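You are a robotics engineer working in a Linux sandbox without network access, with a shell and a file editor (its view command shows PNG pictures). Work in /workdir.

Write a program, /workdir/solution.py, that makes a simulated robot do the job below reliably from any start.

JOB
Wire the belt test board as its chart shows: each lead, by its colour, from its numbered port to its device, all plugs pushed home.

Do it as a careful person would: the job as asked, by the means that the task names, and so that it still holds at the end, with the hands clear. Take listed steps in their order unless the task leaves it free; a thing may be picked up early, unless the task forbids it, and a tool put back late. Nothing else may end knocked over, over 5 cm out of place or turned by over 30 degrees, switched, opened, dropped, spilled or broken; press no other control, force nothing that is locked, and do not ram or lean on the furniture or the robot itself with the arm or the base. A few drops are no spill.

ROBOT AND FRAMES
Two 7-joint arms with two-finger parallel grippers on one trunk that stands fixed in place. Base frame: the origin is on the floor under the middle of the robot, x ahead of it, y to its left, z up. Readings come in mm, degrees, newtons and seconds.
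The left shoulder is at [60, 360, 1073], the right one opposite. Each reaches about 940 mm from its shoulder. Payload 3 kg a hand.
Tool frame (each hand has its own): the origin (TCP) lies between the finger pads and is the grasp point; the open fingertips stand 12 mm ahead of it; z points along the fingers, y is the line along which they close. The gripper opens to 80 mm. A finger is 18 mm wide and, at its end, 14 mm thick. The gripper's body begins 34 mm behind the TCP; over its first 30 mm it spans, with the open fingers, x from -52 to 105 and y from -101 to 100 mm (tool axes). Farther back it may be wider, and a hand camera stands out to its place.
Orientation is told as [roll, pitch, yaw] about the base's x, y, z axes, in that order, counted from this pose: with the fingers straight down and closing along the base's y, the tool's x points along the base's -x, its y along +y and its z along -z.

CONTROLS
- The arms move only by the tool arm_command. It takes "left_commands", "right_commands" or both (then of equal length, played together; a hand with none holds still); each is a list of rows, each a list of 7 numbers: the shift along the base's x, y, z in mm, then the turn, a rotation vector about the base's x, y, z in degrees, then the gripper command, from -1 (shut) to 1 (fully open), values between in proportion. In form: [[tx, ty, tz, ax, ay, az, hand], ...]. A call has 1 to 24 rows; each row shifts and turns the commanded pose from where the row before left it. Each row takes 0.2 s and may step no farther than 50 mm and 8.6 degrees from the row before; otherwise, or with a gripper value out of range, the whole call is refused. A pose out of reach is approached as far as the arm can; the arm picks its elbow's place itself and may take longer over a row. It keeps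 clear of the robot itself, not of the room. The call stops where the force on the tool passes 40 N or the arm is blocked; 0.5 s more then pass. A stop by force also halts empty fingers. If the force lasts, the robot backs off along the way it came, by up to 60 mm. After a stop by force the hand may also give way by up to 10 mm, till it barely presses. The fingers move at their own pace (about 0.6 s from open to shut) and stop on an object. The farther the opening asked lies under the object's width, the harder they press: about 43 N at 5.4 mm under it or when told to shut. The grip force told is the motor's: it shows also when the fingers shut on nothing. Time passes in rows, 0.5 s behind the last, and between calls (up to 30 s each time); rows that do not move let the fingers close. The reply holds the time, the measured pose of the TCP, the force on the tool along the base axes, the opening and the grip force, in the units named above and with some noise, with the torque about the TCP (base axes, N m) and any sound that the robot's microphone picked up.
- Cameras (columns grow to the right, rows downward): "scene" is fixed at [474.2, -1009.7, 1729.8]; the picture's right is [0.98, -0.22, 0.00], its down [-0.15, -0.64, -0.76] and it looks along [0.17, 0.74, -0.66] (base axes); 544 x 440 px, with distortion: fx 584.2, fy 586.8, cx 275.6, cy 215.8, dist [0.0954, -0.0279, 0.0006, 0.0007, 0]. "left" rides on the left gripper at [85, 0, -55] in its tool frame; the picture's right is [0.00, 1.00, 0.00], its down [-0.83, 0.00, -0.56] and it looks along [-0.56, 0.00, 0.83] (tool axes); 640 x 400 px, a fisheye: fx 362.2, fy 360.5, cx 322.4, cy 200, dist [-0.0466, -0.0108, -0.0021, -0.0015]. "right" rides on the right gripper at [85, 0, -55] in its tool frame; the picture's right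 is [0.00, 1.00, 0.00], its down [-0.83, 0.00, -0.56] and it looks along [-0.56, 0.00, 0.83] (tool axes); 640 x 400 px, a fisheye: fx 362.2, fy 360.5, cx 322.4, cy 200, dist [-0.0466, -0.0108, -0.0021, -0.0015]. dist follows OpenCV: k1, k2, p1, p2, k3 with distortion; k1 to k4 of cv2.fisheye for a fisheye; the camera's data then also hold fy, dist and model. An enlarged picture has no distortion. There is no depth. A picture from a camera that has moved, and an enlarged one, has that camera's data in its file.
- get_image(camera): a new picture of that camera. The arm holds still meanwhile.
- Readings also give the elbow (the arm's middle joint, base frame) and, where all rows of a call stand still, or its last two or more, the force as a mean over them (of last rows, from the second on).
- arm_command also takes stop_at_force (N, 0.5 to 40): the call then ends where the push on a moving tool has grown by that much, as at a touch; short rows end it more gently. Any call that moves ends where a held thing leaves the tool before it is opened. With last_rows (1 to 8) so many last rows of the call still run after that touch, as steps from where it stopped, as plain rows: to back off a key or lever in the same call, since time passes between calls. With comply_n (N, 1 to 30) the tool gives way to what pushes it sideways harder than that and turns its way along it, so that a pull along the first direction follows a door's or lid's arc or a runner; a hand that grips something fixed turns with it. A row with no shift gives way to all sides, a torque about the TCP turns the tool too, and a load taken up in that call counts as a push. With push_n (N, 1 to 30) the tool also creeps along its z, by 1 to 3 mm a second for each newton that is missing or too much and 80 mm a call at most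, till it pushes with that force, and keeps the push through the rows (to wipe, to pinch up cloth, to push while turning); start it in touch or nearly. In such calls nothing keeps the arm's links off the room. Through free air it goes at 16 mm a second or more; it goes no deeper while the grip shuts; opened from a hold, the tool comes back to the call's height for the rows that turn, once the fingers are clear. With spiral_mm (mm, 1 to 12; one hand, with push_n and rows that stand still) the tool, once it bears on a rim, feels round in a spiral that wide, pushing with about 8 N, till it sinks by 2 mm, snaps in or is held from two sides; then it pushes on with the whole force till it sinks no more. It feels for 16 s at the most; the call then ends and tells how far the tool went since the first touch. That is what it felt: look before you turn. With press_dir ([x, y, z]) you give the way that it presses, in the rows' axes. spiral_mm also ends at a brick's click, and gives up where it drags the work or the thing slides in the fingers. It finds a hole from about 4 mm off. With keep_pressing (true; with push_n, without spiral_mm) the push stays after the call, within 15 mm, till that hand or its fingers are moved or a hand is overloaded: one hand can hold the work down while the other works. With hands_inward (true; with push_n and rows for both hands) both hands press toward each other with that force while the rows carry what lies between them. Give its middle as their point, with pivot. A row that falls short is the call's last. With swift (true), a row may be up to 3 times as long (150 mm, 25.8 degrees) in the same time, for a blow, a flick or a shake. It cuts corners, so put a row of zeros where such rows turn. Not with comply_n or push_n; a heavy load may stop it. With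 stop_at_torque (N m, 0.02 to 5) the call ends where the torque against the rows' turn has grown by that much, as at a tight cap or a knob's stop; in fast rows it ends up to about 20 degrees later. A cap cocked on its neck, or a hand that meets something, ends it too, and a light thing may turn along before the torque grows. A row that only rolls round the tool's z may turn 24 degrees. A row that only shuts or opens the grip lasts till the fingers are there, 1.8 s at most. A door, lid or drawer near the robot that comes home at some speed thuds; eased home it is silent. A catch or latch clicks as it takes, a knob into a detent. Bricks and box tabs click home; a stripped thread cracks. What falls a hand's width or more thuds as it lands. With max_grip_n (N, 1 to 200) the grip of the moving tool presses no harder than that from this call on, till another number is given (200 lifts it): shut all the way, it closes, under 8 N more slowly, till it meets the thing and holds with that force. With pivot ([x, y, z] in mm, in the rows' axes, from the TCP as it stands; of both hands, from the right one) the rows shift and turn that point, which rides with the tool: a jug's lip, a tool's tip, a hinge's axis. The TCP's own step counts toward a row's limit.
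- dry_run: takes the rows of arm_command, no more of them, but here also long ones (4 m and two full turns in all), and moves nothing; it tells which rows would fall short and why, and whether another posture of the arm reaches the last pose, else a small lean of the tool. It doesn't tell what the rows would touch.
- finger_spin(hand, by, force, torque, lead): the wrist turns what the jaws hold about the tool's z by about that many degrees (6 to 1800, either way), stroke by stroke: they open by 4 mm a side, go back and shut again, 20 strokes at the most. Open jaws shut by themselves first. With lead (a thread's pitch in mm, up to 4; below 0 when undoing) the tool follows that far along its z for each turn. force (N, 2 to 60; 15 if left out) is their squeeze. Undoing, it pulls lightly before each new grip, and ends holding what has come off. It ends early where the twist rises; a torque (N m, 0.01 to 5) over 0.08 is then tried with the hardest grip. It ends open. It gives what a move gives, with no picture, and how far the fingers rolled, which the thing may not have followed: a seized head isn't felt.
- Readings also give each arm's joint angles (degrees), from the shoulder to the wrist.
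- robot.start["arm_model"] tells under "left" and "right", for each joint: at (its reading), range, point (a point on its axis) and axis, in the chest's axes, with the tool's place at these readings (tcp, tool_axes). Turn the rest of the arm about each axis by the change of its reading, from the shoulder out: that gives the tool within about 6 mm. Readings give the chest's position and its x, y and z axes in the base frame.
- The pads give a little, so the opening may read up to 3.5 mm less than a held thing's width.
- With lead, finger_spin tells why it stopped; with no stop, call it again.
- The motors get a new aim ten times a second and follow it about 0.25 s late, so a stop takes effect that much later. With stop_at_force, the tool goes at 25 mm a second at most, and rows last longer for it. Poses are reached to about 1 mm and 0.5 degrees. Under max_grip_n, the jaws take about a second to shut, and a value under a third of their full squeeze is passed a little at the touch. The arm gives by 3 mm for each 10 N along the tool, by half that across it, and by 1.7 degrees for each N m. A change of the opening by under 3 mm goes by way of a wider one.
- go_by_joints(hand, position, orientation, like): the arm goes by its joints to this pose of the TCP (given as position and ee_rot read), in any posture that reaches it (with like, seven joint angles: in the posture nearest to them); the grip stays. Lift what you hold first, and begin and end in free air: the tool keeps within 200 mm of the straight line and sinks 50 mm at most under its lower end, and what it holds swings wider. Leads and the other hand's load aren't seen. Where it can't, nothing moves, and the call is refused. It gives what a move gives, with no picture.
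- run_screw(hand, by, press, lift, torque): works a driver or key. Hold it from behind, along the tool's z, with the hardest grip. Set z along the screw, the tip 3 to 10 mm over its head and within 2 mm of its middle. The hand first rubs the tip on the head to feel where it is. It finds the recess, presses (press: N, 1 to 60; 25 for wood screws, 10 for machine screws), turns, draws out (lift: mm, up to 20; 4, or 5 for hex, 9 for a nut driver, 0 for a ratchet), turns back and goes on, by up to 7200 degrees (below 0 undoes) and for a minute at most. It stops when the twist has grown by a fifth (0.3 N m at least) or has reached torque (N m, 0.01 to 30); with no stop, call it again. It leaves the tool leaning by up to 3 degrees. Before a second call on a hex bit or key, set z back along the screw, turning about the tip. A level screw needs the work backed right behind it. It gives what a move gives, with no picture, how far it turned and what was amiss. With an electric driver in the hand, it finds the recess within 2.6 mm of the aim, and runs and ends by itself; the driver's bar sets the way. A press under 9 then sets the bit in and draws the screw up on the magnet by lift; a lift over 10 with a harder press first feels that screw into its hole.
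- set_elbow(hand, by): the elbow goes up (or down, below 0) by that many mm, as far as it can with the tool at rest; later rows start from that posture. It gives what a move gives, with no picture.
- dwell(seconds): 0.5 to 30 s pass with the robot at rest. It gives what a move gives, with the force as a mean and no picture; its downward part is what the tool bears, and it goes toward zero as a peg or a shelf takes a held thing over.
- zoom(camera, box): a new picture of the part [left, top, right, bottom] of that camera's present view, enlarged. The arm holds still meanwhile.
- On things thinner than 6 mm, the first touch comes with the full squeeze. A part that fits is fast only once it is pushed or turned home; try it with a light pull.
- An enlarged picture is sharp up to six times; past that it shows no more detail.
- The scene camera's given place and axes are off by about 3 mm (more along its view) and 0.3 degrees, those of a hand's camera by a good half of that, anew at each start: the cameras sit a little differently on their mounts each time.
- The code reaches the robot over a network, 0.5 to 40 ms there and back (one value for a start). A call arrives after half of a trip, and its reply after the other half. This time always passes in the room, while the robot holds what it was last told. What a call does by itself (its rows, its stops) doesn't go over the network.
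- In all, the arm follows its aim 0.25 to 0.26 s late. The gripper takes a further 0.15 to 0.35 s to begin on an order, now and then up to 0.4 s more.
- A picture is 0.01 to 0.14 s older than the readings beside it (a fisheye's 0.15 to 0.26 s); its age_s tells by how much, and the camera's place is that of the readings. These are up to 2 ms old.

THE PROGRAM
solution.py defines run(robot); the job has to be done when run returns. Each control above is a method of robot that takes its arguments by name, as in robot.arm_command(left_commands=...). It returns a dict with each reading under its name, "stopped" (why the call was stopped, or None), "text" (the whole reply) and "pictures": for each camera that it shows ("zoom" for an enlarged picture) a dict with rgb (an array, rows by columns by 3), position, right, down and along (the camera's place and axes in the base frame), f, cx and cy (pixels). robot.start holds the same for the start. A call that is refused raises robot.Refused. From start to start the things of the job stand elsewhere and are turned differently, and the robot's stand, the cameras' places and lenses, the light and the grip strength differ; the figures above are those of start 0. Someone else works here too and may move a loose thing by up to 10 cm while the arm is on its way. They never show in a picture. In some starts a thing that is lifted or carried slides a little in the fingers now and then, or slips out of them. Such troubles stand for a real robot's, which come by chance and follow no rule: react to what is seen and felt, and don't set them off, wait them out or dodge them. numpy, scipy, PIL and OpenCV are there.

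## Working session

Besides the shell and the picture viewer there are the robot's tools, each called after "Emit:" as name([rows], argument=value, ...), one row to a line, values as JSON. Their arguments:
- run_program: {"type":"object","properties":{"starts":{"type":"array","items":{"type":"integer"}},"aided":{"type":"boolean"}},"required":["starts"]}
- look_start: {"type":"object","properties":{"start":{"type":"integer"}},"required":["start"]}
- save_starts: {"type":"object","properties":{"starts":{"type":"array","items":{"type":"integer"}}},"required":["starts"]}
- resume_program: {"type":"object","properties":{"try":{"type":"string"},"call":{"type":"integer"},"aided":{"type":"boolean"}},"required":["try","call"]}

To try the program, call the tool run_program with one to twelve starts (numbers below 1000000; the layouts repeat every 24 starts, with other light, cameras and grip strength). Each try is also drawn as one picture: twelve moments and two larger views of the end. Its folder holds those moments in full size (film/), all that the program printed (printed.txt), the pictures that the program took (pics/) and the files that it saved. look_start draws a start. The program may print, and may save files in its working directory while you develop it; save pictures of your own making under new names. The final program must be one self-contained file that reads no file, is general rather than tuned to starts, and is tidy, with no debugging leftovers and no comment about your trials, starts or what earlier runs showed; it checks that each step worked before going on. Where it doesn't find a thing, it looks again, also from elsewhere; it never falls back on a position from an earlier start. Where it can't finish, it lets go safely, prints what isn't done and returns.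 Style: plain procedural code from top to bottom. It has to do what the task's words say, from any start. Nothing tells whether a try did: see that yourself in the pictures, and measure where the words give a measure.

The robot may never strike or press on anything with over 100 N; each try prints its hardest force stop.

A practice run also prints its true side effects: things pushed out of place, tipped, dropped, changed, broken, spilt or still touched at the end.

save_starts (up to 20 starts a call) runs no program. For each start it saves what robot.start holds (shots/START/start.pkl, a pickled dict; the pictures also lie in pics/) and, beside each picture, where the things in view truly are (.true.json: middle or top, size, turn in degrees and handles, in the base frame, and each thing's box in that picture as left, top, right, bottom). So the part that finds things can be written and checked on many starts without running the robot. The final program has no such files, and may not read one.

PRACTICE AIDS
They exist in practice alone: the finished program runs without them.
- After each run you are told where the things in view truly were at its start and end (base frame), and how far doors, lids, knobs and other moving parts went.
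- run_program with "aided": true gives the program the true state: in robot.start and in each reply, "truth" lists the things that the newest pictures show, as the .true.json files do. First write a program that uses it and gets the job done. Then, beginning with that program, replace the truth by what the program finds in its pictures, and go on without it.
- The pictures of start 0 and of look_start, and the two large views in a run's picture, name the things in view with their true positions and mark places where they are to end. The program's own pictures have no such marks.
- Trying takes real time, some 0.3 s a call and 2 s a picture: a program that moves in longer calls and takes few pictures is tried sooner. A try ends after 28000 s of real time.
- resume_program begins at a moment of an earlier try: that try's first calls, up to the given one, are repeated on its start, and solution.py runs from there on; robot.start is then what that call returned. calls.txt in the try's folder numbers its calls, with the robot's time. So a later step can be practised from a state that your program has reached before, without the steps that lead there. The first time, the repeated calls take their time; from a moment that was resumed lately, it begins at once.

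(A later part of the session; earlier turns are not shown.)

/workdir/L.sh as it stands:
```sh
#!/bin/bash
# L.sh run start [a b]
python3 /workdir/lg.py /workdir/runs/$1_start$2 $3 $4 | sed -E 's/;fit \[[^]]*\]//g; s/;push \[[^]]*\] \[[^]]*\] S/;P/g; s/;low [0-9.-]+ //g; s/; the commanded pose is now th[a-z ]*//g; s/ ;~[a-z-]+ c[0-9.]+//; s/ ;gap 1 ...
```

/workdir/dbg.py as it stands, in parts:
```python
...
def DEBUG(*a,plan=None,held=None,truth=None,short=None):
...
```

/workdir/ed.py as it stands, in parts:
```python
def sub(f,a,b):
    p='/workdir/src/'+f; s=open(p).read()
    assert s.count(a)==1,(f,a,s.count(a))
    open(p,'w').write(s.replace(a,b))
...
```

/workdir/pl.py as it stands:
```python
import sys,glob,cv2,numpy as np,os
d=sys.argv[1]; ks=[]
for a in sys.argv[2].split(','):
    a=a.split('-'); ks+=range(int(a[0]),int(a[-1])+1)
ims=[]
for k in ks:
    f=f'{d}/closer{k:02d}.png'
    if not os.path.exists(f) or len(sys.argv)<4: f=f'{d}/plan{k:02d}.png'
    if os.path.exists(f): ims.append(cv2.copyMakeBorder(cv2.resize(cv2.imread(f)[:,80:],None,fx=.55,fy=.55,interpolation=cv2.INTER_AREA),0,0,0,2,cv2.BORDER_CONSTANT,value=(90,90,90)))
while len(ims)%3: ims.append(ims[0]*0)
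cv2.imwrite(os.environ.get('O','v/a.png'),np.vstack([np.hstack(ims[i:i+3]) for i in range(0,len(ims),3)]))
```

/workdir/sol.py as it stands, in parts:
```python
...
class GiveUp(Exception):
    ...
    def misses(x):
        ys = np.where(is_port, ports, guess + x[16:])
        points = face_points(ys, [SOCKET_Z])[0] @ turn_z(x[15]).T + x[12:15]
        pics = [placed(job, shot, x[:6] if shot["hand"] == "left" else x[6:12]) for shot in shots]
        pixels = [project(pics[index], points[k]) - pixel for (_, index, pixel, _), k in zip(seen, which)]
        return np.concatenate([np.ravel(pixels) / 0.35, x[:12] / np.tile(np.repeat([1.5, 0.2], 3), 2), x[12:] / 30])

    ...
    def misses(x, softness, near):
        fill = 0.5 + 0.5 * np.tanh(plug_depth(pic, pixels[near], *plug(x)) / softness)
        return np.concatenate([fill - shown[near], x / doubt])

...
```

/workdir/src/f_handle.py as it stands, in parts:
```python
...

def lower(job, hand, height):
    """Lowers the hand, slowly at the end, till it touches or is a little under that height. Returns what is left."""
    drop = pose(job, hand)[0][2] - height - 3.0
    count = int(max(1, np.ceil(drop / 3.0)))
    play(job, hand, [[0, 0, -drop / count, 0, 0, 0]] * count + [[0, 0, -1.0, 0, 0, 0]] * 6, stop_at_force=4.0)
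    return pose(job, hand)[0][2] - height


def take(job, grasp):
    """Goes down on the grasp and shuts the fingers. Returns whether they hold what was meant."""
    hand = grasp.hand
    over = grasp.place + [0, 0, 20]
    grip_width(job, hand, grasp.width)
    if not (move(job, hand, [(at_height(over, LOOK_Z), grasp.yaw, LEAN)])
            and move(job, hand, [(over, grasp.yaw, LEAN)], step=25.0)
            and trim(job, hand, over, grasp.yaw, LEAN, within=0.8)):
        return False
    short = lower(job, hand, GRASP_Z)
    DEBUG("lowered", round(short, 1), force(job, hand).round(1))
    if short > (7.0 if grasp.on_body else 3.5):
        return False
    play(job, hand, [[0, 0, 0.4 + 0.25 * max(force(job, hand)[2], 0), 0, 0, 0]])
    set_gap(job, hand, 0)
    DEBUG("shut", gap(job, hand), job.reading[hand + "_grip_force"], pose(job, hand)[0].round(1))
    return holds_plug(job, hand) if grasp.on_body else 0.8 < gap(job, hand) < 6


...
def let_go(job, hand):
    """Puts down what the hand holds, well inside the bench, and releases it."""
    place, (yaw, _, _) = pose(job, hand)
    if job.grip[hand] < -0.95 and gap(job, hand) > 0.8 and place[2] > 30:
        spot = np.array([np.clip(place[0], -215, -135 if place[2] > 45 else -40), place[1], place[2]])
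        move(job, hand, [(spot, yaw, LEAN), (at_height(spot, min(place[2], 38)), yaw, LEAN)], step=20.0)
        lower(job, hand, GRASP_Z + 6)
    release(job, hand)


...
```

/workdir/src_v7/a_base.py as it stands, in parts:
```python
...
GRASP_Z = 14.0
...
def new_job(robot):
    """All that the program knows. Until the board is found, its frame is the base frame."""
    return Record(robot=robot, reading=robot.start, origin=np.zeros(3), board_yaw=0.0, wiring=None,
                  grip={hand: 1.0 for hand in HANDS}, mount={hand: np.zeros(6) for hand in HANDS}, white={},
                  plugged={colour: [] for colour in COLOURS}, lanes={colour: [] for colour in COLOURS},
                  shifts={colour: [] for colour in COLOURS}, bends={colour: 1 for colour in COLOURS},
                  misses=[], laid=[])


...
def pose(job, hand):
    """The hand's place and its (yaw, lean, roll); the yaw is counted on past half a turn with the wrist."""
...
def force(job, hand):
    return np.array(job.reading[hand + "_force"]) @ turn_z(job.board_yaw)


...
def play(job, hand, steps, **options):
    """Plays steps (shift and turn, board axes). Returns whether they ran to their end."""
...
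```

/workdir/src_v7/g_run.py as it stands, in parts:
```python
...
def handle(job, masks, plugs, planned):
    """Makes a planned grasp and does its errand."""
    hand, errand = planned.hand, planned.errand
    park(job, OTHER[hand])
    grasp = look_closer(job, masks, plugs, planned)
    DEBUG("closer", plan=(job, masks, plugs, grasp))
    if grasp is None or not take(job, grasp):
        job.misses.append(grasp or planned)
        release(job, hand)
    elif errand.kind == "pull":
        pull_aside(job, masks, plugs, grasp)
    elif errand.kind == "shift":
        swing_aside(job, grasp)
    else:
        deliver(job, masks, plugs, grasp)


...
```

Emit:
run_program(starts=[0,5,9], aided=true)

```text
start 0: the program ran to its end; ended at 755 s after 455 calls; force stops 4, the hardest at 40 N; side effects: none; picture: runs/033_start0/film.png
truly, at the start (base frame, mm): yellow lead middle [710.0, 349.0, 743.0]; yellow plug middle [683.0, 208.0, 747.0], turned -1.0 degrees; yellow plug middle [731.0, 207.0, 747.0], turned 178.0 degrees; green lead middle [543.0, -318.0, 741.0]; green plug middle [573.0, -178.0, 747.0], turned -23.0 degrees; green plug middle [617.0, -196.0, 747.0], turned -23.0 degrees; orange lead middle [641.0, 374.0, 743.0]; orange plug middle [586.0, 242.0, 747.0], turned -12.0 degrees; orange plug middle [632.0, 231.0, 747.0], turned 167.0 degrees; blue lead middle [641.0, -333.0, 743.0]; blue plug middle [683.0, -196.0, 747.0], turned 153.0 degrees; blue plug middle [725.0, -217.0, 747.0], turned 152.0 degrees; purple lead middle [561.0, 84.0, 743.0]; purple plug middle [605.0, -53.0, 747.0], turned -152.0 degrees; purple plug middle [647.0, -30.0, 747.0], turned -152.0 degrees
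truly, at the end (base frame, mm): yellow lead middle [710.0, 349.0, 743.0]; yellow plug middle [683.0, 208.0, 747.0], turned -1.0 degrees; yellow plug middle [731.0, 207.0, 747.0], turned 178.0 degrees; green lead middle [543.0, -318.0, 741.0]; green plug middle [573.0, -178.0, 747.0], turned -23.0 degrees; green plug middle [617.0, -196.0, 747.0], turned -23.0 degrees; orange lead middle [641.0, 374.0, 743.0]; orange plug middle [586.0, 242.0, 747.0], turned -12.0 degrees; orange plug middle [632.0, 231.0, 747.0], turned 167.0 degrees; blue lead middle [641.0, -333.0, 743.0]; blue plug middle [683.0, -196.0, 747.0], turned 153.0 degrees; blue plug middle [725.0, -217.0, 747.0], turned 152.0 degrees; purple lead middle [561.0, 84.0, 743.0]; purple plug middle [605.0, -53.0, 747.0], turned -152.0 degrees; purple plug middle [647.0, -30.0, 747.0], turned -152.0 degrees; end stop middle [725.0, -910.0, 771.0], turned -80.0 degrees

start 5: the program ran to its end; ended at 741 s after 455 calls; force stops 1, the hardest at 40 N; side effects: none; picture: runs/033_start5/film.png
truly, at the start (base frame, mm): yellow lead middle [660.0, 402.0, 744.0]; yellow plug middle [674.0, 259.0, 747.0], turned 19.0 degrees; yellow plug middle [723.0, 273.0, 748.0], turned -96.0 degrees; green lead middle [559.0, -317.0, 743.0]; green plug middle [579.0, -175.0, 747.0], turned -18.0 degrees; green plug middle [625.0, -190.0, 747.0], turned -18.0 degrees; orange lead middle [721.0, 319.0, 743.0]; orange plug middle [684.0, 181.0, 747.0], turned 174.0 degrees; orange plug middle [731.0, 176.0, 747.0], turned 174.0 degrees; blue lead middle [700.0, -278.0, 743.0]; blue plug middle [696.0, -135.0, 747.0], turned 172.0 degrees; blue plug middle [743.0, -142.0, 747.0], turned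 171.0 degrees; purple lead middle [617.0, 120.0, 743.0]; purple plug middle [635.0, -22.0, 747.0], turned 17.0 degrees; purple plug middle [681.0, -9.0, 747.0], turned -164.0 degrees
truly, at the end (base frame, mm): yellow lead middle [660.0, 402.0, 744.0]; yellow plug middle [674.0, 259.0, 747.0], turned 19.0 degrees; yellow plug middle [723.0, 273.0, 748.0], turned -96.0 degrees; green lead middle [559.0, -317.0, 743.0]; green plug middle [579.0, -175.0, 747.0], turned -18.0 degrees; green plug middle [625.0, -190.0, 747.0], turned -18.0 degrees; orange lead middle [721.0, 319.0, 743.0]; orange plug middle [684.0, 181.0, 747.0], turned 174.0 degrees; orange plug middle [731.0, 176.0, 747.0], turned 174.0 degrees; blue lead middle [700.0, -278.0, 743.0]; blue plug middle [696.0, -135.0, 747.0], turned 172.0 degrees; blue plug middle [743.0, -142.0, 747.0], turned 171.0 degrees; purple lead middle [617.0, 120.0, 743.0]; purple plug middle [635.0, -22.0, 747.0], turned 17.0 degrees; purple plug middle [681.0, -9.0, 747.0], turned -164.0 degrees; end stop middle [725.0, -860.0, 771.0], turned -80.0 degrees

start 9: the program ran to its end; ended at 708 s after 455 calls; force stops 3, the hardest at 40 N; side effects: none; picture: runs/033_start9/film.png
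truly, at the start (base frame, mm): yellow lead middle [685.0, 317.0, 748.0]; yellow plug middle [674.0, 174.0, 747.0], turned 7.0 degrees; yellow plug middle [721.0, 180.0, 747.0], turned -173.0 degrees; green lead middle [559.0, -353.0, 743.0]; green plug middle [576.0, -211.0, 747.0], turned -16.0 degrees; green plug middle [622.0, -225.0, 747.0], turned -16.0 degrees; orange lead middle [692.0, 426.0, 743.0]; orange plug middle [650.0, 289.0, 747.0], turned -7.0 degrees; orange plug middle [698.0, 283.0, 747.0], turned 172.0 degrees; blue lead middle [691.0, -360.0, 743.0]; blue plug middle [690.0, -217.0, 747.0], turned 171.0 degrees; blue plug middle [737.0, -225.0, 747.0], turned 170.0 degrees; purple lead middle [658.0, 112.0, 743.0]; purple plug middle [625.0, -4.0, 747.0], turned -33.0 degrees; purple plug middle [665.0, -30.0, 747.0], turned 146.0 degrees
truly, at the end (base frame, mm): yellow lead middle [685.0, 317.0, 748.0]; yellow plug middle [674.0, 174.0, 747.0], turned 7.0 degrees; yellow plug middle [721.0, 180.0, 747.0], turned -173.0 degrees; green lead middle [559.0, -353.0, 743.0]; green plug middle [576.0, -211.0, 747.0], turned -16.0 degrees; green plug middle [622.0, -225.0, 747.0], turned -16.0 degrees; orange lead middle [692.0, 426.0, 743.0]; orange plug middle [650.0, 289.0, 747.0], turned -7.0 degrees; orange plug middle [698.0, 283.0, 747.0], turned 172.0 degrees; blue lead middle [691.0, -360.0, 743.0]; blue plug middle [690.0, -217.0, 747.0], turned 171.0 degrees; blue plug middle [737.0, -225.0, 747.0], turned 170.0 degrees; purple lead middle [658.0, 112.0, 743.0]; purple plug middle [625.0, -4.0, 747.0], turned -33.0 degrees; purple plug middle [665.0, -30.0, 747.0], turned 146.0 degrees; dial gauge middle [845.0, -923.0, 800.0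], turned -78.0 degrees
```

```bash
cd /workdir; for f in runs/033_*/log.txt; do echo $f; grep ^touch $f | awk '{print $2,$3,$4}' | sort | uniq -c | tr '\n' ';'; echo; done; grep -h ^touch runs/033_start0/log.txt | head -3 | cut -c1-260; grep -h HIT runs/033_*/log.txt | head -8 | cut -c1-260
```

```text
runs/033_start0/log.txt
      1 14 0.4 HIT;     49 14 0.4 soft;      1 14 1.0 HIT;     49 14 1.0 soft;      2 28 1.0 HIT;     48 28 1.0 soft;
runs/033_start5/log.txt
     50 14 0.4 soft;     50 14 1.0 soft;      1 28 1.0 HIT;     49 28 1.0 soft;
runs/033_start9/log.txt
     50 14 0.4 soft;      3 14 1.0 HIT;     47 14 1.0 soft;     50 28 1.0 soft;
touch 14 1.0 soft 1.9 [0.8 0.4 0.6] stopped in row 10 (right hand): the force on the tool changed by as much as was asked; the commanded pose now lies on the row's line, as far along as the tool got
touch 14 0.4 soft 1.9 [-0.6  0.6  0.1] stopped in row 13 (right hand): the force on the tool changed by as much as was asked; the commanded pose now lies on the row's line, as far along as the tool got
touch 28 1.0 soft 2.1 [ 0.6 -0.3 -0.1] stopped in row 11 (right hand): the force on the tool changed by as much as was asked; the commanded pose now lies on the row's line, as far along as the tool got
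touch 28 1.0 HIT 1.8 [-0.4 -0.2 -0.5] stopped in row 11 (right hand): the force on the tool passed its limit at 40 N (the readings are from after the stop); the commanded pose is now the measured one
touch 14 0.4 HIT 1.8 [ 0.3  0.5 -0.2] stopped in row 12 (right hand): the force on the tool passed its limit at 40 N (the readings are from after the stop); the commanded pose is now the measured one
touch 14 1.0 HIT 1.7 [-0.  -0.5  0. ] stopped in row 8 (right hand): the force on the tool passed its limit at 40 N (the readings are from after the stop); the commanded pose is now the measured one
touch 28 1.0 HIT 1.9 [-0.6  0.7  0.1] stopped in row 9 (right hand): the force on the tool passed its limit at 40 N (the readings are from after the stop); the commanded pose is now the measured one
touch 28 1.0 HIT 1.9 [0.6 0.3 1.1] stopped in row 10 (right hand): the force on the tool passed its limit at 40 N (the readings are from after the stop); the commanded pose is now the measured one
touch 14 1.0 HIT 2.63 [0.2 0.6 0.6] stopped in row 9 (right hand): the force on the tool passed its limit at 40 N (the readings are from after the stop); the commanded pose is now the measured one
touch 14 1.0 HIT 2.83 [-1.9 -0.5  1.2] stopped in row 8 (right hand): the force on the tool passed its limit at 40 N (the readings are from after the stop); the commanded pose is now the measured one
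touch 14 1.0 HIT 2.53 [-0.3  0.1 -0.3] stopped in row 8 (right hand): the force on the tool passed its limit at 40 N (the readings are from after the stop); the commanded pose is now the measured one
```

```bash
cd /workdir && cat > /tmp/e1.py <<'EOF'
from ed import *
sub('a_base.py','''    return Record(robot=robot, reading=robot.start, origin=np.zeros(3), board_yaw=0.0, wiring=None,
''','''    return Record(robot=robot, reading=robot.start, origin=np.zeros(3), board_yaw=0.0, wiring=None, touch_z=None,
''')
s=open('src/f_handle.py').read()
a=s.index('def lower(job'); b=s.index('def take(job')
s=s[:a]+'''def lower(job, hand, height, creep=2.0):
    """Lowers the hand to a height, creeping the last of the way. Returns whether it touched something before that."""
    drop = pose(job, hand)[0][2] - height - creep
    count = int(max(1, np.ceil(drop / 3.0)))
    steps = [[0, 0, -drop / count, 0, 0, 0]] * count + [[0, 0, -0.4, 0, 0, 0]] * round(creep / 0.4)
    return not play(job, hand, steps, stop_at_force=4.0)


def lower_to_bench(job, hand):
    """Lowers the fingertips till they all but touch the bench, whose height is felt for where it isn't known.

    Returns how far above the bench they have stayed."""
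    if job.touch_z is None:
        touched = lower(job, hand, GRASP_Z - 3, creep=6.0)
        if touched and pose(job, hand)[0][2] < GRASP_Z + 2:
            job.touch_z = pose(job, hand)[0][2]
    else:
        touched = lower(job, hand, job.touch_z + 0.6)
    short = pose(job, hand)[0][2] - (job.touch_z or GRASP_Z)
    DEBUG("lowered", round(short, 1), touched, job.touch_z and round(job.touch_z, 1))
    if touched:
        play(job, hand, [[0, 0, 0.4 + 0.25 * max(force(job, hand)[2], 0), 0, 0, 0]])
    return short


'''+s[b:]
open('src/f_handle.py','w').write(s)
sub('f_handle.py','''    short = lower(job, hand, GRASP_Z)
    DEBUG("lowered", round(short, 1), force(job, hand).round(1))
    if short > (7.0 if grasp.on_body else 3.5):
        return False
    play(job, hand, [[0, 0, 0.4 + 0.25 * max(force(job, hand)[2], 0), 0, 0, 0]])
''','''    if lower_to_bench(job, hand) > (7.0 if grasp.on_body else 3.5):
        return False
''')
sub('f_handle.py','lower(job, hand, GRASP_Z + 6)','lower(job, hand, GRASP_Z + 3)')
sub('g_run.py','''        job.misses.append(grasp or planned)
''','''        job.misses.append(grasp or planned)
        job.touch_z = None
''')
EOF
PYTHONPATH=. python3 /tmp/e1.py && sed -n '/^def lower(/,/^def take_seated/p' src/f_handle.py && TURNS=70 ./mk.sh && python3 -c "import solution"
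```

```text
def lower(job, hand, height, creep=2.0):
    """Lowers the hand to a height, creeping the last of the way. Returns whether it touched something before that."""
    drop = pose(job, hand)[0][2] - height - creep
    count = int(max(1, np.ceil(drop / 3.0)))
    steps = [[0, 0, -drop / count, 0, 0, 0]] * count + [[0, 0, -0.4, 0, 0, 0]] * round(creep / 0.4)
    return not play(job, hand, steps, stop_at_force=4.0)


def lower_to_bench(job, hand):
    """Lowers the fingertips till they all but touch the bench, whose height is felt for where it isn't known.

    Returns how far above the bench they have stayed."""
    if job.touch_z is None:
        touched = lower(job, hand, GRASP_Z - 3, creep=6.0)
        if touched and pose(job, hand)[0][2] < GRASP_Z + 2:
            job.touch_z = pose(job, hand)[0][2]
    else:
        touched = lower(job, hand, job.touch_z + 0.6)
    short = pose(job, hand)[0][2] - (job.touch_z or GRASP_Z)
    DEBUG("lowered", round(short, 1), touched, job.touch_z and round(job.touch_z, 1))
    if touched:
        play(job, hand, [[0, 0, 0.4 + 0.25 * max(force(job, hand)[2], 0), 0, 0, 0]])
    return short


def take(job, grasp):
    """Goes down on the grasp and shuts the fingers. Returns whether they hold what was meant."""
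    hand = grasp.hand
    over = grasp.place + [0, 0, 20]
    grip_width(job, hand, grasp.width)
    if not (move(job, hand, [(at_height(over, LOOK_Z), grasp.yaw, LEAN)])
            and move(job, hand, [(over, grasp.yaw, LEAN)], step=25.0)
            and trim(job, hand, over, grasp.yaw, LEAN, within=0.8)):
        return False
    if lower_to_bench(job, hand) > (7.0 if grasp.on_body else 3.5):
        return False
    set_gap(job, hand, 0)
    DEBUG("shut", gap(job, hand), job.reading[hand + "_grip_force"], pose(job, hand)[0].round(1))
    return holds_plug(job, hand) if grasp.on_body else 0.8 < gap(job, hand) < 6


def take_seated(job, hand, socket, short=0.0):
```

Emit:
run_program(starts=[117,103,119,107,102,113,108,100,98,112,114,104])

```text
start 117: the program ran to its end; ended at 1080 s after 592 calls; force stops 0; side effects: none; picture: runs/034_start117/film.png
truly, at the start (base frame, mm): yellow lead middle [736.0, 263.0, 743.0]; yellow plug middle [685.0, 131.0, 747.0], turned -14.0 degrees; yellow plug middle [731.0, 119.0, 747.0], turned 166.0 degrees; green lead middle [703.0, -260.0, 743.0]; green plug middle [702.0, -116.0, 747.0], turned 170.0 degrees; green plug middle [749.0, -124.0, 747.0], turned -9.0 degrees; orange lead middle [584.0, 378.0, 743.0]; orange plug middle [573.0, 235.0, 747.0], turned 6.0 degrees; orange plug middle [621.0, 240.0, 747.0], turned -175.0 degrees; blue lead middle [665.0, -336.0, 744.0]; blue plug middle [677.0, -193.0, 747.0], turned -15.0 degrees; blue plug middle [724.0, -206.0, 747.0], turned -14.0 degrees; purple lead middle [643.0, 92.0, 743.0]; purple plug middle [652.0, -52.0, 747.0], turned 14.0 degrees; purple plug middle [699.0, -41.0, 747.0], turned -167.0 degrees
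truly, at the end (base frame, mm): yellow lead middle [669.0, -48.0, 778.0]; yellow plug middle [770.0, 84.0, 792.0], turned -91.0 degrees; yellow plug middle [770.0, -175.0, 792.0], turned 92.0 degrees; green lead middle [659.0, 184.0, 779.0]; green plug middle [770.0, 42.0, 792.0], turned -92.0 degrees; green plug middle [771.0, 335.0, 792.0], turned -90.0 degrees; orange lead middle [677.0, -171.0, 787.0]; orange plug middle [770.0, 0.0, 792.0], turned -121.0 degrees; orange plug middle [770.0, -345.0, 792.0], turned -90.0 degrees; blue lead middle [677.0, 87.0, 782.0]; blue plug middle [770.0, 210.0, 792.0], turned 93.0 degrees; blue plug middle [770.0, -42.0, 792.0], turned -88.0 degrees; purple lead middle [637.0, -169.0, 765.0]; purple plug middle [770.0, -255.0, 792.0], turned 92.0 degrees; purple plug middle [770.0, -84.0, 792.0], turned 93.0 degrees
All leads are wired as the chart shows, and all plugs were seen to be home.
end 1080.3 turns 23

start 103: the program ran to its end; ended at 1081 s after 570 calls; force stops 0; side effects: none; picture: runs/034_start103/film.png
truly, at the start (base frame, mm): yellow lead middle [684.0, 291.0, 743.0]; yellow plug middle [692.0, 148.0, 748.0], turned 53.0 degrees; yellow plug middle [738.0, 158.0, 747.0], turned -168.0 degrees; green lead middle [631.0, -405.0, 743.0]; green plug middle [586.0, -282.0, 747.0], turned -3.0 degrees; green plug middle [635.0, -251.0, 747.0], turned 8.0 degrees; orange lead middle [642.0, 183.0, 743.0]; orange plug middle [683.0, 70.0, 747.0], turned 2.0 degrees; orange plug middle [731.0, 72.0, 747.0], turned -178.0 degrees; blue lead middle [663.0, -418.0, 746.0]; blue plug middle [688.0, -278.0, 748.0], turned 166.0 degrees; blue plug middle [731.0, -292.0, 747.0], turned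 -19.0 degrees; purple lead middle [582.0, -15.0, 743.0]; purple plug middle [614.0, -155.0, 747.0], turned 23.0 degrees; purple plug middle [658.0, -136.0, 747.0], turned -158.0 degrees
truly, at the end (base frame, mm): yellow lead middle [687.0, -102.0, 778.0]; yellow plug middle [770.0, 34.0, 792.0], turned 86.0 degrees; yellow plug middle [770.0, -225.0, 792.0], turned 93.0 degrees; green lead middle [666.0, 139.0, 775.0]; green plug middle [770.0, -8.0, 792.0], turned 89.0 degrees; green plug middle [770.0, 285.0, 792.0], turned -90.0 degrees; orange lead middle [681.0, -227.0, 768.0]; orange plug middle [770.0, -50.0, 792.0], turned -92.0 degrees; orange plug middle [770.0, -394.0, 792.0], turned -36.0 degrees; blue lead middle [668.0, 31.0, 773.0]; blue plug middle [770.0, -92.0, 792.0], turned 88.0 degrees; blue plug middle [770.0, 160.0, 792.0], turned -91.0 degrees; purple lead middle [641.0, -222.0, 759.0]; purple plug middle [770.0, -305.0, 792.0], turned -95.0 degrees; purple plug middle [770.0, -134.0, 792.0], turned -105.0 degrees
All leads are wired as the chart shows, and all plugs were seen to be home.
end 1080.9 turns 21

start 119: the program ran to its end; ended at 1037 s after 558 calls; force stops 0; side effects: none; picture: runs/034_start119/film.png
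truly, at the start (base frame, mm): yellow lead middle [741.0, 315.0, 743.0]; yellow plug middle [678.0, 188.0, 747.0], turned -20.0 degrees; yellow plug middle [722.0, 172.0, 747.0], turned 159.0 degrees; green lead middle [561.0, -430.0, 743.0]; green plug middle [572.0, -287.0, 747.0], turned 161.0 degrees; green plug middle [619.0, -299.0, 747.0], turned -14.0 degrees; orange lead middle [612.0, 359.0, 743.0]; orange plug middle [589.0, 218.0, 747.0], turned 1.0 degrees; orange plug middle [636.0, 218.0, 747.0], turned 180.0 degrees; blue lead middle [664.0, -415.0, 743.0]; blue plug middle [670.0, -272.0, 747.0], turned 168.0 degrees; blue plug middle [717.0, -282.0, 747.0], turned 167.0 degrees; purple lead middle [669.0, 74.0, 743.0]; purple plug middle [664.0, -66.0, 747.0], turned 0.0 degrees; purple plug middle [711.0, -66.0, 747.0], turned 180.0 degrees
truly, at the end (base frame, mm): yellow lead middle [671.0, -99.0, 779.0]; yellow plug middle [770.0, 34.0, 792.0], turned -91.0 degrees; yellow plug middle [770.0, -225.0, 792.0], turned -100.0 degrees; green lead middle [668.0, 138.0, 776.0]; green plug middle [770.0, -8.0, 792.0], turned 65.0 degrees; green plug middle [770.0, 285.0, 792.0], turned -92.0 degrees; orange lead middle [680.0, -223.0, 775.0]; orange plug middle [770.0, -50.0, 792.0], turned 92.0 degrees; orange plug middle [770.0, -395.0, 792.0], turned 95.0 degrees; blue lead middle [667.0, 32.0, 774.0]; blue plug middle [770.0, -92.0, 792.0], turned 87.0 degrees; blue plug middle [770.0, 160.0, 792.0], turned -91.0 degrees; purple lead middle [639.0, -226.0, 762.0]; purple plug middle [770.0, -305.0, 792.0], turned 92.0 degrees; purple plug middle [770.0, -134.0, 792.0], turned 92.0 degrees
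All leads are wired as the chart shows, and all plugs were seen to be home.
end 1036.6 turns 22

start 107: the program ran to its end; ended at 856 s after 495 calls; force stops 0; side effects: none; picture: runs/034_start107/film.png
truly, at the start (base frame, mm): yellow lead middle [756.0, 345.0, 743.0]; yellow plug middle [696.0, 218.0, 747.0], turned -22.0 degrees; yellow plug middle [741.0, 200.0, 747.0], turned 158.0 degrees; green lead middle [628.0, -450.0, 743.0]; green plug middle [582.0, -314.0, 747.0], turned 32.0 degrees; green plug middle [629.0, -307.0, 747.0], turned 10.0 degrees; orange lead middle [627.0, 277.0, 743.0]; orange plug middle [575.0, 144.0, 747.0], turned -11.0 degrees; orange plug middle [621.0, 134.0, 747.0], turned 168.0 degrees; blue lead middle [744.0, -366.0, 743.0]; blue plug middle [701.0, -231.0, 747.0], turned -170.0 degrees; blue plug middle [748.0, -222.0, 747.0], turned -170.0 degrees; purple lead middle [705.0, 62.0, 743.0]; purple plug middle [639.0, -66.0, 747.0], turned -17.0 degrees; purple plug middle [685.0, -80.0, 747.0], turned 162.0 degrees
truly, at the end (base frame, mm): yellow lead middle [680.0, -118.0, 781.0]; yellow plug middle [770.0, 34.0, 792.0], turned 89.0 degrees; yellow plug middle [770.0, -225.0, 792.0], turned 89.0 degrees; green lead middle [666.0, 138.0, 777.0]; green plug middle [770.0, -8.0, 792.0], turned 89.0 degrees; green plug middle [770.0, 285.0, 792.0], turned -92.0 degrees; orange lead middle [684.0, -224.0, 776.0]; orange plug middle [770.0, -50.0, 792.0], turned 96.0 degrees; orange plug middle [770.0, -395.0, 792.0], turned 90.0 degrees; blue lead middle [669.0, 34.0, 773.0]; blue plug middle [770.0, -92.0, 792.0], turned 92.0 degrees; blue plug middle [770.0, 160.0, 792.0],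 turned -92.0 degrees; purple lead middle [638.0, -222.0, 764.0]; purple plug middle [770.0, -305.0, 792.0], turned -93.0 degrees; purple plug middle [770.0, -134.0, 792.0], turned 92.0 degrees
All leads are wired as the chart shows, and all plugs were seen to be home.
end 856.0 turns 17

start 102: the program ran to its end; ended at 898 s after 499 calls; force stops 0; side effects: none; picture: runs/034_start102/film.png
truly, at the start (base frame, mm): yellow lead middle [727.0, 328.0, 743.0]; yellow plug middle [688.0, 190.0, 747.0], turned -6.0 degrees; yellow plug middle [735.0, 184.0, 747.0], turned 173.0 degrees; green lead middle [621.0, -427.0, 743.0]; green plug middle [592.0, -287.0, 747.0], turned 26.0 degrees; green plug middle [640.0, -285.0, 747.0], turned 3.0 degrees; orange lead middle [596.0, 301.0, 743.0]; orange plug middle [577.0, 159.0, 747.0], turned 3.0 degrees; orange plug middle [625.0, 161.0, 747.0], turned -178.0 degrees; blue lead middle [742.0, -420.0, 743.0]; blue plug middle [684.0, -291.0, 747.0], turned -163.0 degrees; blue plug middle [729.0, -276.0, 747.0], turned -163.0 degrees; purple lead middle [672.0, 35.0, 743.0]; purple plug middle [678.0, -108.0, 747.0], turned 12.0 degrees; purple plug middle [724.0, -98.0, 747.0], turned -169.0 degrees
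truly, at the end (base frame, mm): yellow lead middle [668.0, -96.0, 776.0]; yellow plug middle [770.0, 34.0, 792.0], turned 93.0 degrees; yellow plug middle [770.0, -225.0, 792.0], turned 85.0 degrees; green lead middle [668.0, 138.0, 776.0]; green plug middle [770.0, -8.0, 792.0], turned -90.0 degrees; green plug middle [770.0, 285.0, 792.0], turned -91.0 degrees; orange lead middle [679.0, -223.0, 776.0]; orange plug middle [770.0, -50.0, 792.0], turned 92.0 degrees; orange plug middle [770.0, -395.0, 792.0], turned 90.0 degrees; blue lead middle [651.0, 36.0, 780.0]; blue plug middle [770.0, -92.0, 792.0], turned -90.0 degrees; blue plug middle [770.0, 160.0, 792.0], turned -89.0 degrees; purple lead middle [638.0, -218.0, 764.0]; purple plug middle [770.0, -305.0, 792.0], turned -92.0 degrees; purple plug middle [770.0, -134.0, 792.0], turned 91.0 degrees
All leads are wired as the chart shows, and all plugs were seen to be home.
end 897.5 turns 18

start 113: the program ran to its end; ended at 1007 s after 550 calls; force stops 0; side effects: none; picture: runs/034_start113/film.png
truly, at the start (base frame, mm): yellow lead middle [762.0, 388.0, 743.0]; yellow plug middle [699.0, 272.0, 747.0], turned -34.0 degrees; yellow plug middle [738.0, 244.0, 747.0], turned 145.0 degrees; green lead middle [610.0, -329.0, 743.0]; green plug middle [568.0, -192.0, 747.0], turned 31.0 degrees; green plug middle [616.0, -186.0, 747.0], turned 8.0 degrees; orange lead middle [686.0, 241.0, 743.0]; orange plug middle [697.0, 150.0, 747.0], turned -33.0 degrees; orange plug middle [737.0, 123.0, 747.0], turned 146.0 degrees; blue lead middle [740.0, -364.0, 743.0]; blue plug middle [677.0, -239.0, 747.0], turned -157.0 degrees; blue plug middle [721.0, -220.0, 747.0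], turned -158.0 degrees; purple lead middle [611.0, 67.0, 743.0]; purple plug middle [573.0, -71.0, 747.0], turned -5.0 degrees; purple plug middle [620.0, -76.0, 747.0], turned 174.0 degrees
truly, at the end (base frame, mm): yellow lead middle [694.0, -73.0, 772.0]; yellow plug middle [770.0, 84.0, 792.0], turned -90.0 degrees; yellow plug middle [770.0, -175.0, 792.0], turned 96.0 degrees; green lead middle [666.0, 189.0, 776.0]; green plug middle [770.0, 42.0, 792.0], turned -90.0 degrees; green plug middle [770.0, 335.0, 792.0], turned -92.0 degrees; orange lead middle [682.0, -175.0, 771.0]; orange plug middle [770.0, 0.0, 792.0], turned 93.0 degrees; orange plug middle [770.0, -345.0, 792.0], turned -91.0 degrees; blue lead middle [676.0, 110.0, 778.0]; blue plug middle [770.0, -42.0, 792.0], turned -90.0 degrees; blue plug middle [770.0, 210.0, 792.0], turned 97.0 degrees; purple lead middle [648.0, -194.0, 761.0]; purple plug middle [770.0, -255.0, 792.0], turned -91.0 degrees; purple plug middle [770.0, -84.0, 792.0], turned 91.0 degrees
All leads are wired as the chart shows, and all plugs were seen to be home.
end 1007.4 turns 21

start 108: the program ran to its end; ended at 991 s after 583 calls; force stops 0; side effects: none; picture: runs/034_start108/film.png
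truly, at the start (base frame, mm): yellow lead middle [759.0, 291.0, 774.0]; yellow plug middle [698.0, 176.0, 747.0], turned 164.0 degrees; yellow plug middle [736.0, 158.0, 747.0], turned 159.0 degrees; green lead middle [564.0, -344.0, 743.0]; green plug middle [577.0, -201.0, 747.0], turned 122.0 degrees; green plug middle [623.0, -214.0, 747.0], turned -14.0 degrees; orange lead middle [665.0, 402.0, 743.0]; orange plug middle [603.0, 273.0, 747.0], turned -15.0 degrees; orange plug middle [649.0, 260.0, 747.0], turned 163.0 degrees; blue lead middle [748.0, -394.0, 743.0]; blue plug middle [686.0, -267.0, 747.0], turned -160.0 degrees; blue plug middle [731.0, -250.0, 747.0], turned -161.0 degrees; purple lead middle [673.0, 90.0, 743.0]; purple plug middle [694.0, -51.0, 747.0], turned 17.0 degrees; purple plug middle [740.0, -37.0, 747.0], turned -164.0 degrees
truly, at the end (base frame, mm): yellow lead middle [674.0, -45.0, 774.0]; yellow plug middle [770.0, 84.0, 792.0], turned 97.0 degrees; yellow plug middle [770.0, -175.0, 792.0], turned 90.0 degrees; green lead middle [666.0, 188.0, 775.0]; green plug middle [770.0, 42.0, 792.0], turned -98.0 degrees; green plug middle [770.0, 335.0, 792.0], turned -89.0 degrees; orange lead middle [679.0, -172.0, 776.0]; orange plug middle [770.0, 0.0, 792.0], turned 93.0 degrees; orange plug middle [770.0, -345.0, 792.0], turned -93.0 degrees; blue lead middle [660.0, 82.0, 778.0]; blue plug middle [771.0, -42.0, 792.0], turned -90.0 degrees; blue plug middle [770.0, 210.0, 792.0], turned -87.0 degrees; purple lead middle [638.0, -167.0, 763.0]; purple plug middle [770.0, -255.0, 792.0], turned 91.0 degrees; purple plug middle [770.0, -84.0, 792.0], turned 91.0 degrees
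All leads are wired as the chart shows, and all plugs were seen to be home.
end 991.1 turns 21

start 100: the program ran to its end; ended at 887 s after 491 calls; force stops 0; side effects: none; picture: runs/034_start100/film.png
truly, at the start (base frame, mm): yellow lead middle [751.0, 321.0, 743.0]; yellow plug middle [691.0, 206.0, 747.0], turned -37.0 degrees; yellow plug middle [729.0, 177.0, 747.0], turned 142.0 degrees; green lead middle [633.0, -388.0, 744.0]; green plug middle [576.0, -253.0, 747.0], turned 15.0 degrees; green plug middle [618.0, -248.0, 747.0], turned 15.0 degrees; orange lead middle [620.0, 319.0, 743.0]; orange plug middle [573.0, 184.0, 747.0], turned -9.0 degrees; orange plug middle [620.0, 176.0, 747.0], turned 170.0 degrees; blue lead middle [685.0, -391.0, 744.0]; blue plug middle [673.0, -250.0, 747.0], turned 175.0 degrees; blue plug middle [721.0, -251.0, 747.0], turned 175.0 degrees; purple lead middle [644.0, 82.0, 743.0]; purple plug middle [649.0, -53.0, 747.0], turned 18.0 degrees; purple plug middle [695.0, -39.0, 747.0], turned -163.0 degrees
truly, at the end (base frame, mm): yellow lead middle [685.0, -64.0, 778.0]; yellow plug middle [770.0, 84.0, 792.0], turned -93.0 degrees; yellow plug middle [770.0, -175.0, 792.0], turned 105.0 degrees; green lead middle [666.0, 188.0, 775.0]; green plug middle [770.0, 42.0, 792.0], turned 90.0 degrees; green plug middle [770.0, 335.0, 792.0], turned -88.0 degrees; orange lead middle [679.0, -173.0, 775.0]; orange plug middle [770.0, 0.0, 792.0], turned 97.0 degrees; orange plug middle [770.0, -345.0, 792.0], turned -92.0 degrees; blue lead middle [661.0, 82.0, 779.0]; blue plug middle [770.0, -42.0, 792.0], turned 96.0 degrees; blue plug middle [770.0, 210.0, 792.0], turned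 -90.0 degrees; purple lead middle [643.0, -182.0, 763.0]; purple plug middle [770.0, -255.0, 792.0], turned -95.0 degrees; purple plug middle [770.0, -84.0, 792.0], turned 91.0 degrees
All leads are wired as the chart shows, and all plugs were seen to be home.
end 887.0 turns 18

start 98: the program ran to its end; ended at 899 s after 504 calls; force stops 0; side effects: none; picture: runs/034_start98/film.png
truly, at the start (base frame, mm): yellow lead middle [749.0, 258.0, 743.0]; yellow plug middle [698.0, 130.0, 747.0], turned -22.0 degrees; yellow plug middle [742.0, 112.0, 747.0], turned 157.0 degrees; green lead middle [585.0, -398.0, 743.0]; green plug middle [583.0, -254.0, 747.0], turned 0.0 degrees; green plug middle [630.0, -261.0, 747.0], turned -8.0 degrees; orange lead middle [634.0, 294.0, 743.0]; orange plug middle [609.0, 153.0, 747.0], turned 1.0 degrees; orange plug middle [657.0, 153.0, 747.0], turned 0.0 degrees; blue lead middle [663.0, -391.0, 743.0]; blue plug middle [676.0, -249.0, 747.0], turned 165.0 degrees; blue plug middle [722.0, -261.0, 747.0], turned 164.0 degrees; purple lead middle [629.0, 48.0, 743.0]; purple plug middle [585.0, -83.0, 747.0], turned 0.0 degrees; purple plug middle [632.0, -83.0, 747.0], turned 179.0 degrees
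truly, at the end (base frame, mm): yellow lead middle [677.0, -120.0, 776.0]; yellow plug middle [770.0, 34.0, 792.0], turned 98.0 degrees; yellow plug middle [770.0, -225.0, 792.0], turned 90.0 degrees; green lead middle [664.0, 138.0, 776.0]; green plug middle [770.0, -8.0, 792.0], turned -90.0 degrees; green plug middle [770.0, 285.0, 792.0], turned -91.0 degrees; orange lead middle [678.0, -225.0, 773.0]; orange plug middle [770.0, -50.0, 792.0], turned 93.0 degrees; orange plug middle [770.0, -395.0, 792.0], turned 89.0 degrees; blue lead middle [647.0, 35.0, 769.0]; blue plug middle [770.0, 160.0, 792.0], turned 85.0 degrees; blue plug middle [770.0, -92.0, 792.0], turned -92.0 degrees; purple lead middle [648.0, -231.0, 769.0]; purple plug middle [770.0, -305.0, 792.0], turned -89.0 degrees; purple plug middle [770.0, -134.0, 792.0], turned 92.0 degrees
All leads are wired as the chart shows, and all plugs were seen to be home.
end 898.8 turns 17

start 112: the program ran to its end; ended at 1102 s after 600 calls; force stops 0; side effects: none; picture: runs/034_start112/film.png
truly, at the start (base frame, mm): yellow lead middle [649.0, 294.0, 743.0]; yellow plug middle [677.0, 154.0, 747.0], turned -162.0 degrees; yellow plug middle [722.0, 171.0, 747.0], turned -160.0 degrees; green lead middle [551.0, -386.0, 742.0]; green plug middle [576.0, -245.0, 747.0], turned -20.0 degrees; green plug middle [621.0, -261.0, 747.0], turned -20.0 degrees; orange lead middle [542.0, 328.0, 741.0]; orange plug middle [597.0, 195.0, 748.0], turned -150.0 degrees; orange plug middle [635.0, 220.0, 747.0], turned -151.0 degrees; blue lead middle [740.0, -379.0, 743.0]; blue plug middle [685.0, -249.0, 747.0], turned -164.0 degrees; blue plug middle [731.0, -235.0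, 747.0], turned -164.0 degrees; purple lead middle [656.0, 85.0, 743.0]; purple plug middle [693.0, -51.0, 747.0], turned 20.0 degrees; purple plug middle [738.0, -35.0, 747.0], turned -160.0 degrees
truly, at the end (base frame, mm): yellow lead middle [673.0, -101.0, 777.0]; yellow plug middle [770.0, 34.0, 792.0], turned 86.0 degrees; yellow plug middle [770.0, -225.0, 792.0], turned 89.0 degrees; green lead middle [668.0, 138.0, 776.0]; green plug middle [770.0, -8.0, 792.0], turned -85.0 degrees; green plug middle [770.0, 285.0, 792.0], turned -91.0 degrees; orange lead middle [670.0, -222.0, 772.0]; orange plug middle [770.0, -395.0, 792.0], turned -91.0 degrees; orange plug middle [770.0, -50.0, 792.0], turned 95.0 degrees; blue lead middle [654.0, 35.0, 780.0]; blue plug middle [770.0, -92.0, 792.0], turned -52.0 degrees; blue plug middle [770.0, 160.0, 792.0], turned -90.0 degrees; purple lead middle [639.0, -221.0, 762.0]; purple plug middle [770.0, -305.0, 792.0], turned 108.0 degrees; purple plug middle [770.0, -134.0, 792.0], turned 92.0 degrees
All leads are wired as the chart shows, and all plugs were seen to be home.
end 1101.7 turns 23

start 114: the program ran to its end; ended at 864 s after 459 calls; force stops 0; side effects: wi green lead a on the floor; wi green lead b on the floor; picture: runs/034_start114/film.png
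truly, at the start (base frame, mm): yellow lead middle [692.0, 475.0, 743.0]; yellow plug middle [674.0, 333.0, 747.0], turned 3.0 degrees; yellow plug middle [721.0, 335.0, 747.0], turned -178.0 degrees; green lead middle [692.0, -325.0, 744.0]; green plug middle [696.0, -182.0, 747.0], turned 169.0 degrees; green plug middle [743.0, -191.0, 747.0], turned 169.0 degrees; orange lead middle [620.0, 504.0, 743.0]; orange plug middle [582.0, 366.0, 747.0], turned -5.0 degrees; orange plug middle [629.0, 361.0, 747.0], turned 174.0 degrees; blue lead middle [684.0, -221.0, 743.0]; blue plug middle [679.0, -78.0, 747.0], turned 172.0 degrees; blue plug middle [727.0, -84.0, 747.0], turned 171.0 degrees; purple lead middle [676.0, 155.0, 743.0]; purple plug middle [575.0, 53.0, 747.0], turned -35.0 degrees; purple plug middle [614.0, 25.0, 747.0], turned 144.0 degrees
truly, at the end (base frame, mm): yellow lead middle [650.0, 54.0, 765.0]; yellow plug middle [770.0, -75.0, 792.0], turned 92.0 degrees; yellow plug middle [770.0, 184.0, 792.0], turned 92.0 degrees; green lead middle [600.0, 214.0, 5.0]; green plug middle [485.0, 215.0, 8.0], turned 129.0 degrees; green plug middle [465.0, 113.0, 11.0], turned 69.0 degrees; orange lead middle [683.0, -72.0, 784.0]; orange plug middle [770.0, 100.0, 792.0], turned -94.0 degrees; orange plug middle [770.0, -245.0, 792.0], turned -92.0 degrees; blue lead middle [657.0, 184.0, 778.0]; blue plug middle [770.0, 58.0, 792.0], turned 90.0 degrees; blue plug middle [770.0, 310.0, 792.0], turned -89.0 degrees; purple lead middle [638.0, -67.0, 764.0]; purple plug middle [770.0, -155.0, 792.0], turned -91.0 degrees; purple plug middle [770.0, 16.0, 792.0], turned -91.0 degrees
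Stopped: no loose plug could be found and reached
Not done: 2 of the green lead's plugs.
end 864.1 turns 20

start 104: the program ran to its end; ended at 966 s after 561 calls; force stops 0; side effects: none; picture: runs/034_start104/film.png
truly, at the start (base frame, mm): yellow lead middle [726.0, 345.0, 743.0]; yellow plug middle [678.0, 207.0, 747.0], turned -10.0 degrees; yellow plug middle [706.0, 209.0, 747.0], turned -19.0 degrees; green lead middle [627.0, -323.0, 743.0]; green plug middle [581.0, -188.0, 747.0], turned 18.0 degrees; green plug middle [629.0, -180.0, 747.0], turned 10.0 degrees; orange lead middle [721.0, 242.0, 744.0]; orange plug middle [689.0, 102.0, 747.0], turned 177.0 degrees; orange plug middle [736.0, 99.0, 747.0], turned 176.0 degrees; blue lead middle [729.0, -386.0, 743.0]; blue plug middle [668.0, -256.0, 747.0], turned -165.0 degrees; blue plug middle [715.0, -243.0, 747.0], turned -166.0 degrees; purple lead middle [687.0, 57.0, 743.0]; purple plug middle [701.0, -62.0, 747.0], turned -12.0 degrees; purple plug middle [747.0, -72.0, 747.0], turned 168.0 degrees
truly, at the end (base frame, mm): yellow lead middle [671.0, -47.0, 776.0]; yellow plug middle [770.0, 84.0, 792.0], turned 97.0 degrees; yellow plug middle [770.0, -175.0, 792.0], turned 93.0 degrees; green lead middle [664.0, 188.0, 775.0]; green plug middle [770.0, 42.0, 792.0], turned 89.0 degrees; green plug middle [771.0, 335.0, 792.0], turned -90.0 degrees; orange lead middle [677.0, -173.0, 774.0]; orange plug middle [770.0, 0.0, 792.0], turned -94.0 degrees; orange plug middle [770.0, -345.0, 792.0], turned -91.0 degrees; blue lead middle [667.0, 87.0, 780.0]; blue plug middle [770.0, -42.0, 792.0], turned 90.0 degrees; blue plug middle [770.0, 210.0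, 792.0], turned 88.0 degrees; purple lead middle [647.0, -198.0, 765.0]; purple plug middle [770.0, -255.0, 792.0], turned 91.0 degrees; purple plug middle [770.0, -84.0, 792.0], turned -164.0 degrees
All leads are wired as the chart shows, and all plugs were seen to be home.
end 965.8 turns 20
```

```bash
cd /workdir; W=330 ./L.sh 034 114; python3 pl.py runs/034_start114 8-19
```

```text
 ;ELBOW arm_command [265.9, 474.3, 1301.1] [50.4, -367.4, 1397.5] [686.3, 429.1, 854.1] [-0.1, -15.0, -15.0] ;ELBOW n8 arm_command [297.0, 440.2, 1284.7] [50.4, -367.4, 1397.5] [702.3, 298.3, 851.1] [0.3, -10.4, -35.0]
1 t=62 R green>pull - c0.6 yaw 8 s1 w14 b235 at -105,-520 ;gap 3.1
2 t=103 R purple>-84 c3.1 yaw 219 s-1 w28 at -165,-67 ;unwind right [ 12. 11. 5. 117. -0. 55. 17.] [ 6. 9. 12. 121. -5. 48. -133.] ;tow -414 0.8 False P
3 t=170 R purple>-255 c4.9 yaw -79 s1 w23 at -106,-455 P
4 t=212 L yellow>-175 c0.3 yaw -87 s1 w29 at -113,239 ;unwind left [-16. 7. 13. 122. -2. 54. -2.] [-10. 6. 7. 124. -4. 52. -61.] ;tow 165 0.0 False P ;unwind left [ -8. 19. 36. 109. -11. 59. 33.] [ 11. 16. 15. 110. -3. 58. 27.]
5 t=270 L yellow>84 c0.0 yaw 84 s-1 w23 at -179,176 P
6 t=315 R blue>pull - c3.9 yaw 6 s-1 w26 b235 at -107,-519 ;gap 3.1
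7 t=349 L orange>0 c0.0 yaw -97 s1 w23 at -201,274 ;unwind left [ -9. 6. 6. 123. -1. 54. -2.] [-11. 5. 9. 125. -4. 51. -68.] ;tow 340 0.0 False P N N ;anew orange ;tow 380 0.5 True ;outside [-314. -9. 130.] [-56. -2. 60.]  0.98 ;P True
10 t=500 L orange>-345 relay c0.0 yaw 88 s-1 w23 at -176,369 >-160,-304,-75
11 t=540 R orange>-345 c0.4 yaw -75 s1 w28 at -162,-280 P
12 t=583 R blue>-42 c0.0 yaw 79 s-1 w23 at -171,-447 ;unwind right [ -3. 11. 21. 117. -4. 56. 20.] [ 5. 11. 13. 117. -5. 55. -35.] ;tow -382 0.0 False P ;unwind right [ 11. 42. 41. 78. -26. 71. 53.] [36. 35. 5. 79. -1. 68. 41.]
13 t=644 R blue>210 relay c0.3 yaw -79 s1 w29 at -163,-384 >-172,128,75
14 t=683 L blue>210 c0.0 yaw 90 s-1 w23 at -168,122 P
15 t=722 R green>42 relay c0.0 yaw 101 s1 w23 at -29,-519 ;unwind right [ 7. 10. 10. 118. -1. 55. 18.] [ 3. 10. 16. 118. -6. 54. -49.] ;tow -318 2.5 False ;carry False S  ;outside [-314. -585. 130.] [-108. -452. 406.] >-208,48,75 ;unwind right [ 4. 48. 53. 78. -35. 74. 57.] [36. 35. 4. 80. -1. 68. 40.] N N N N N ;end 864.1
```

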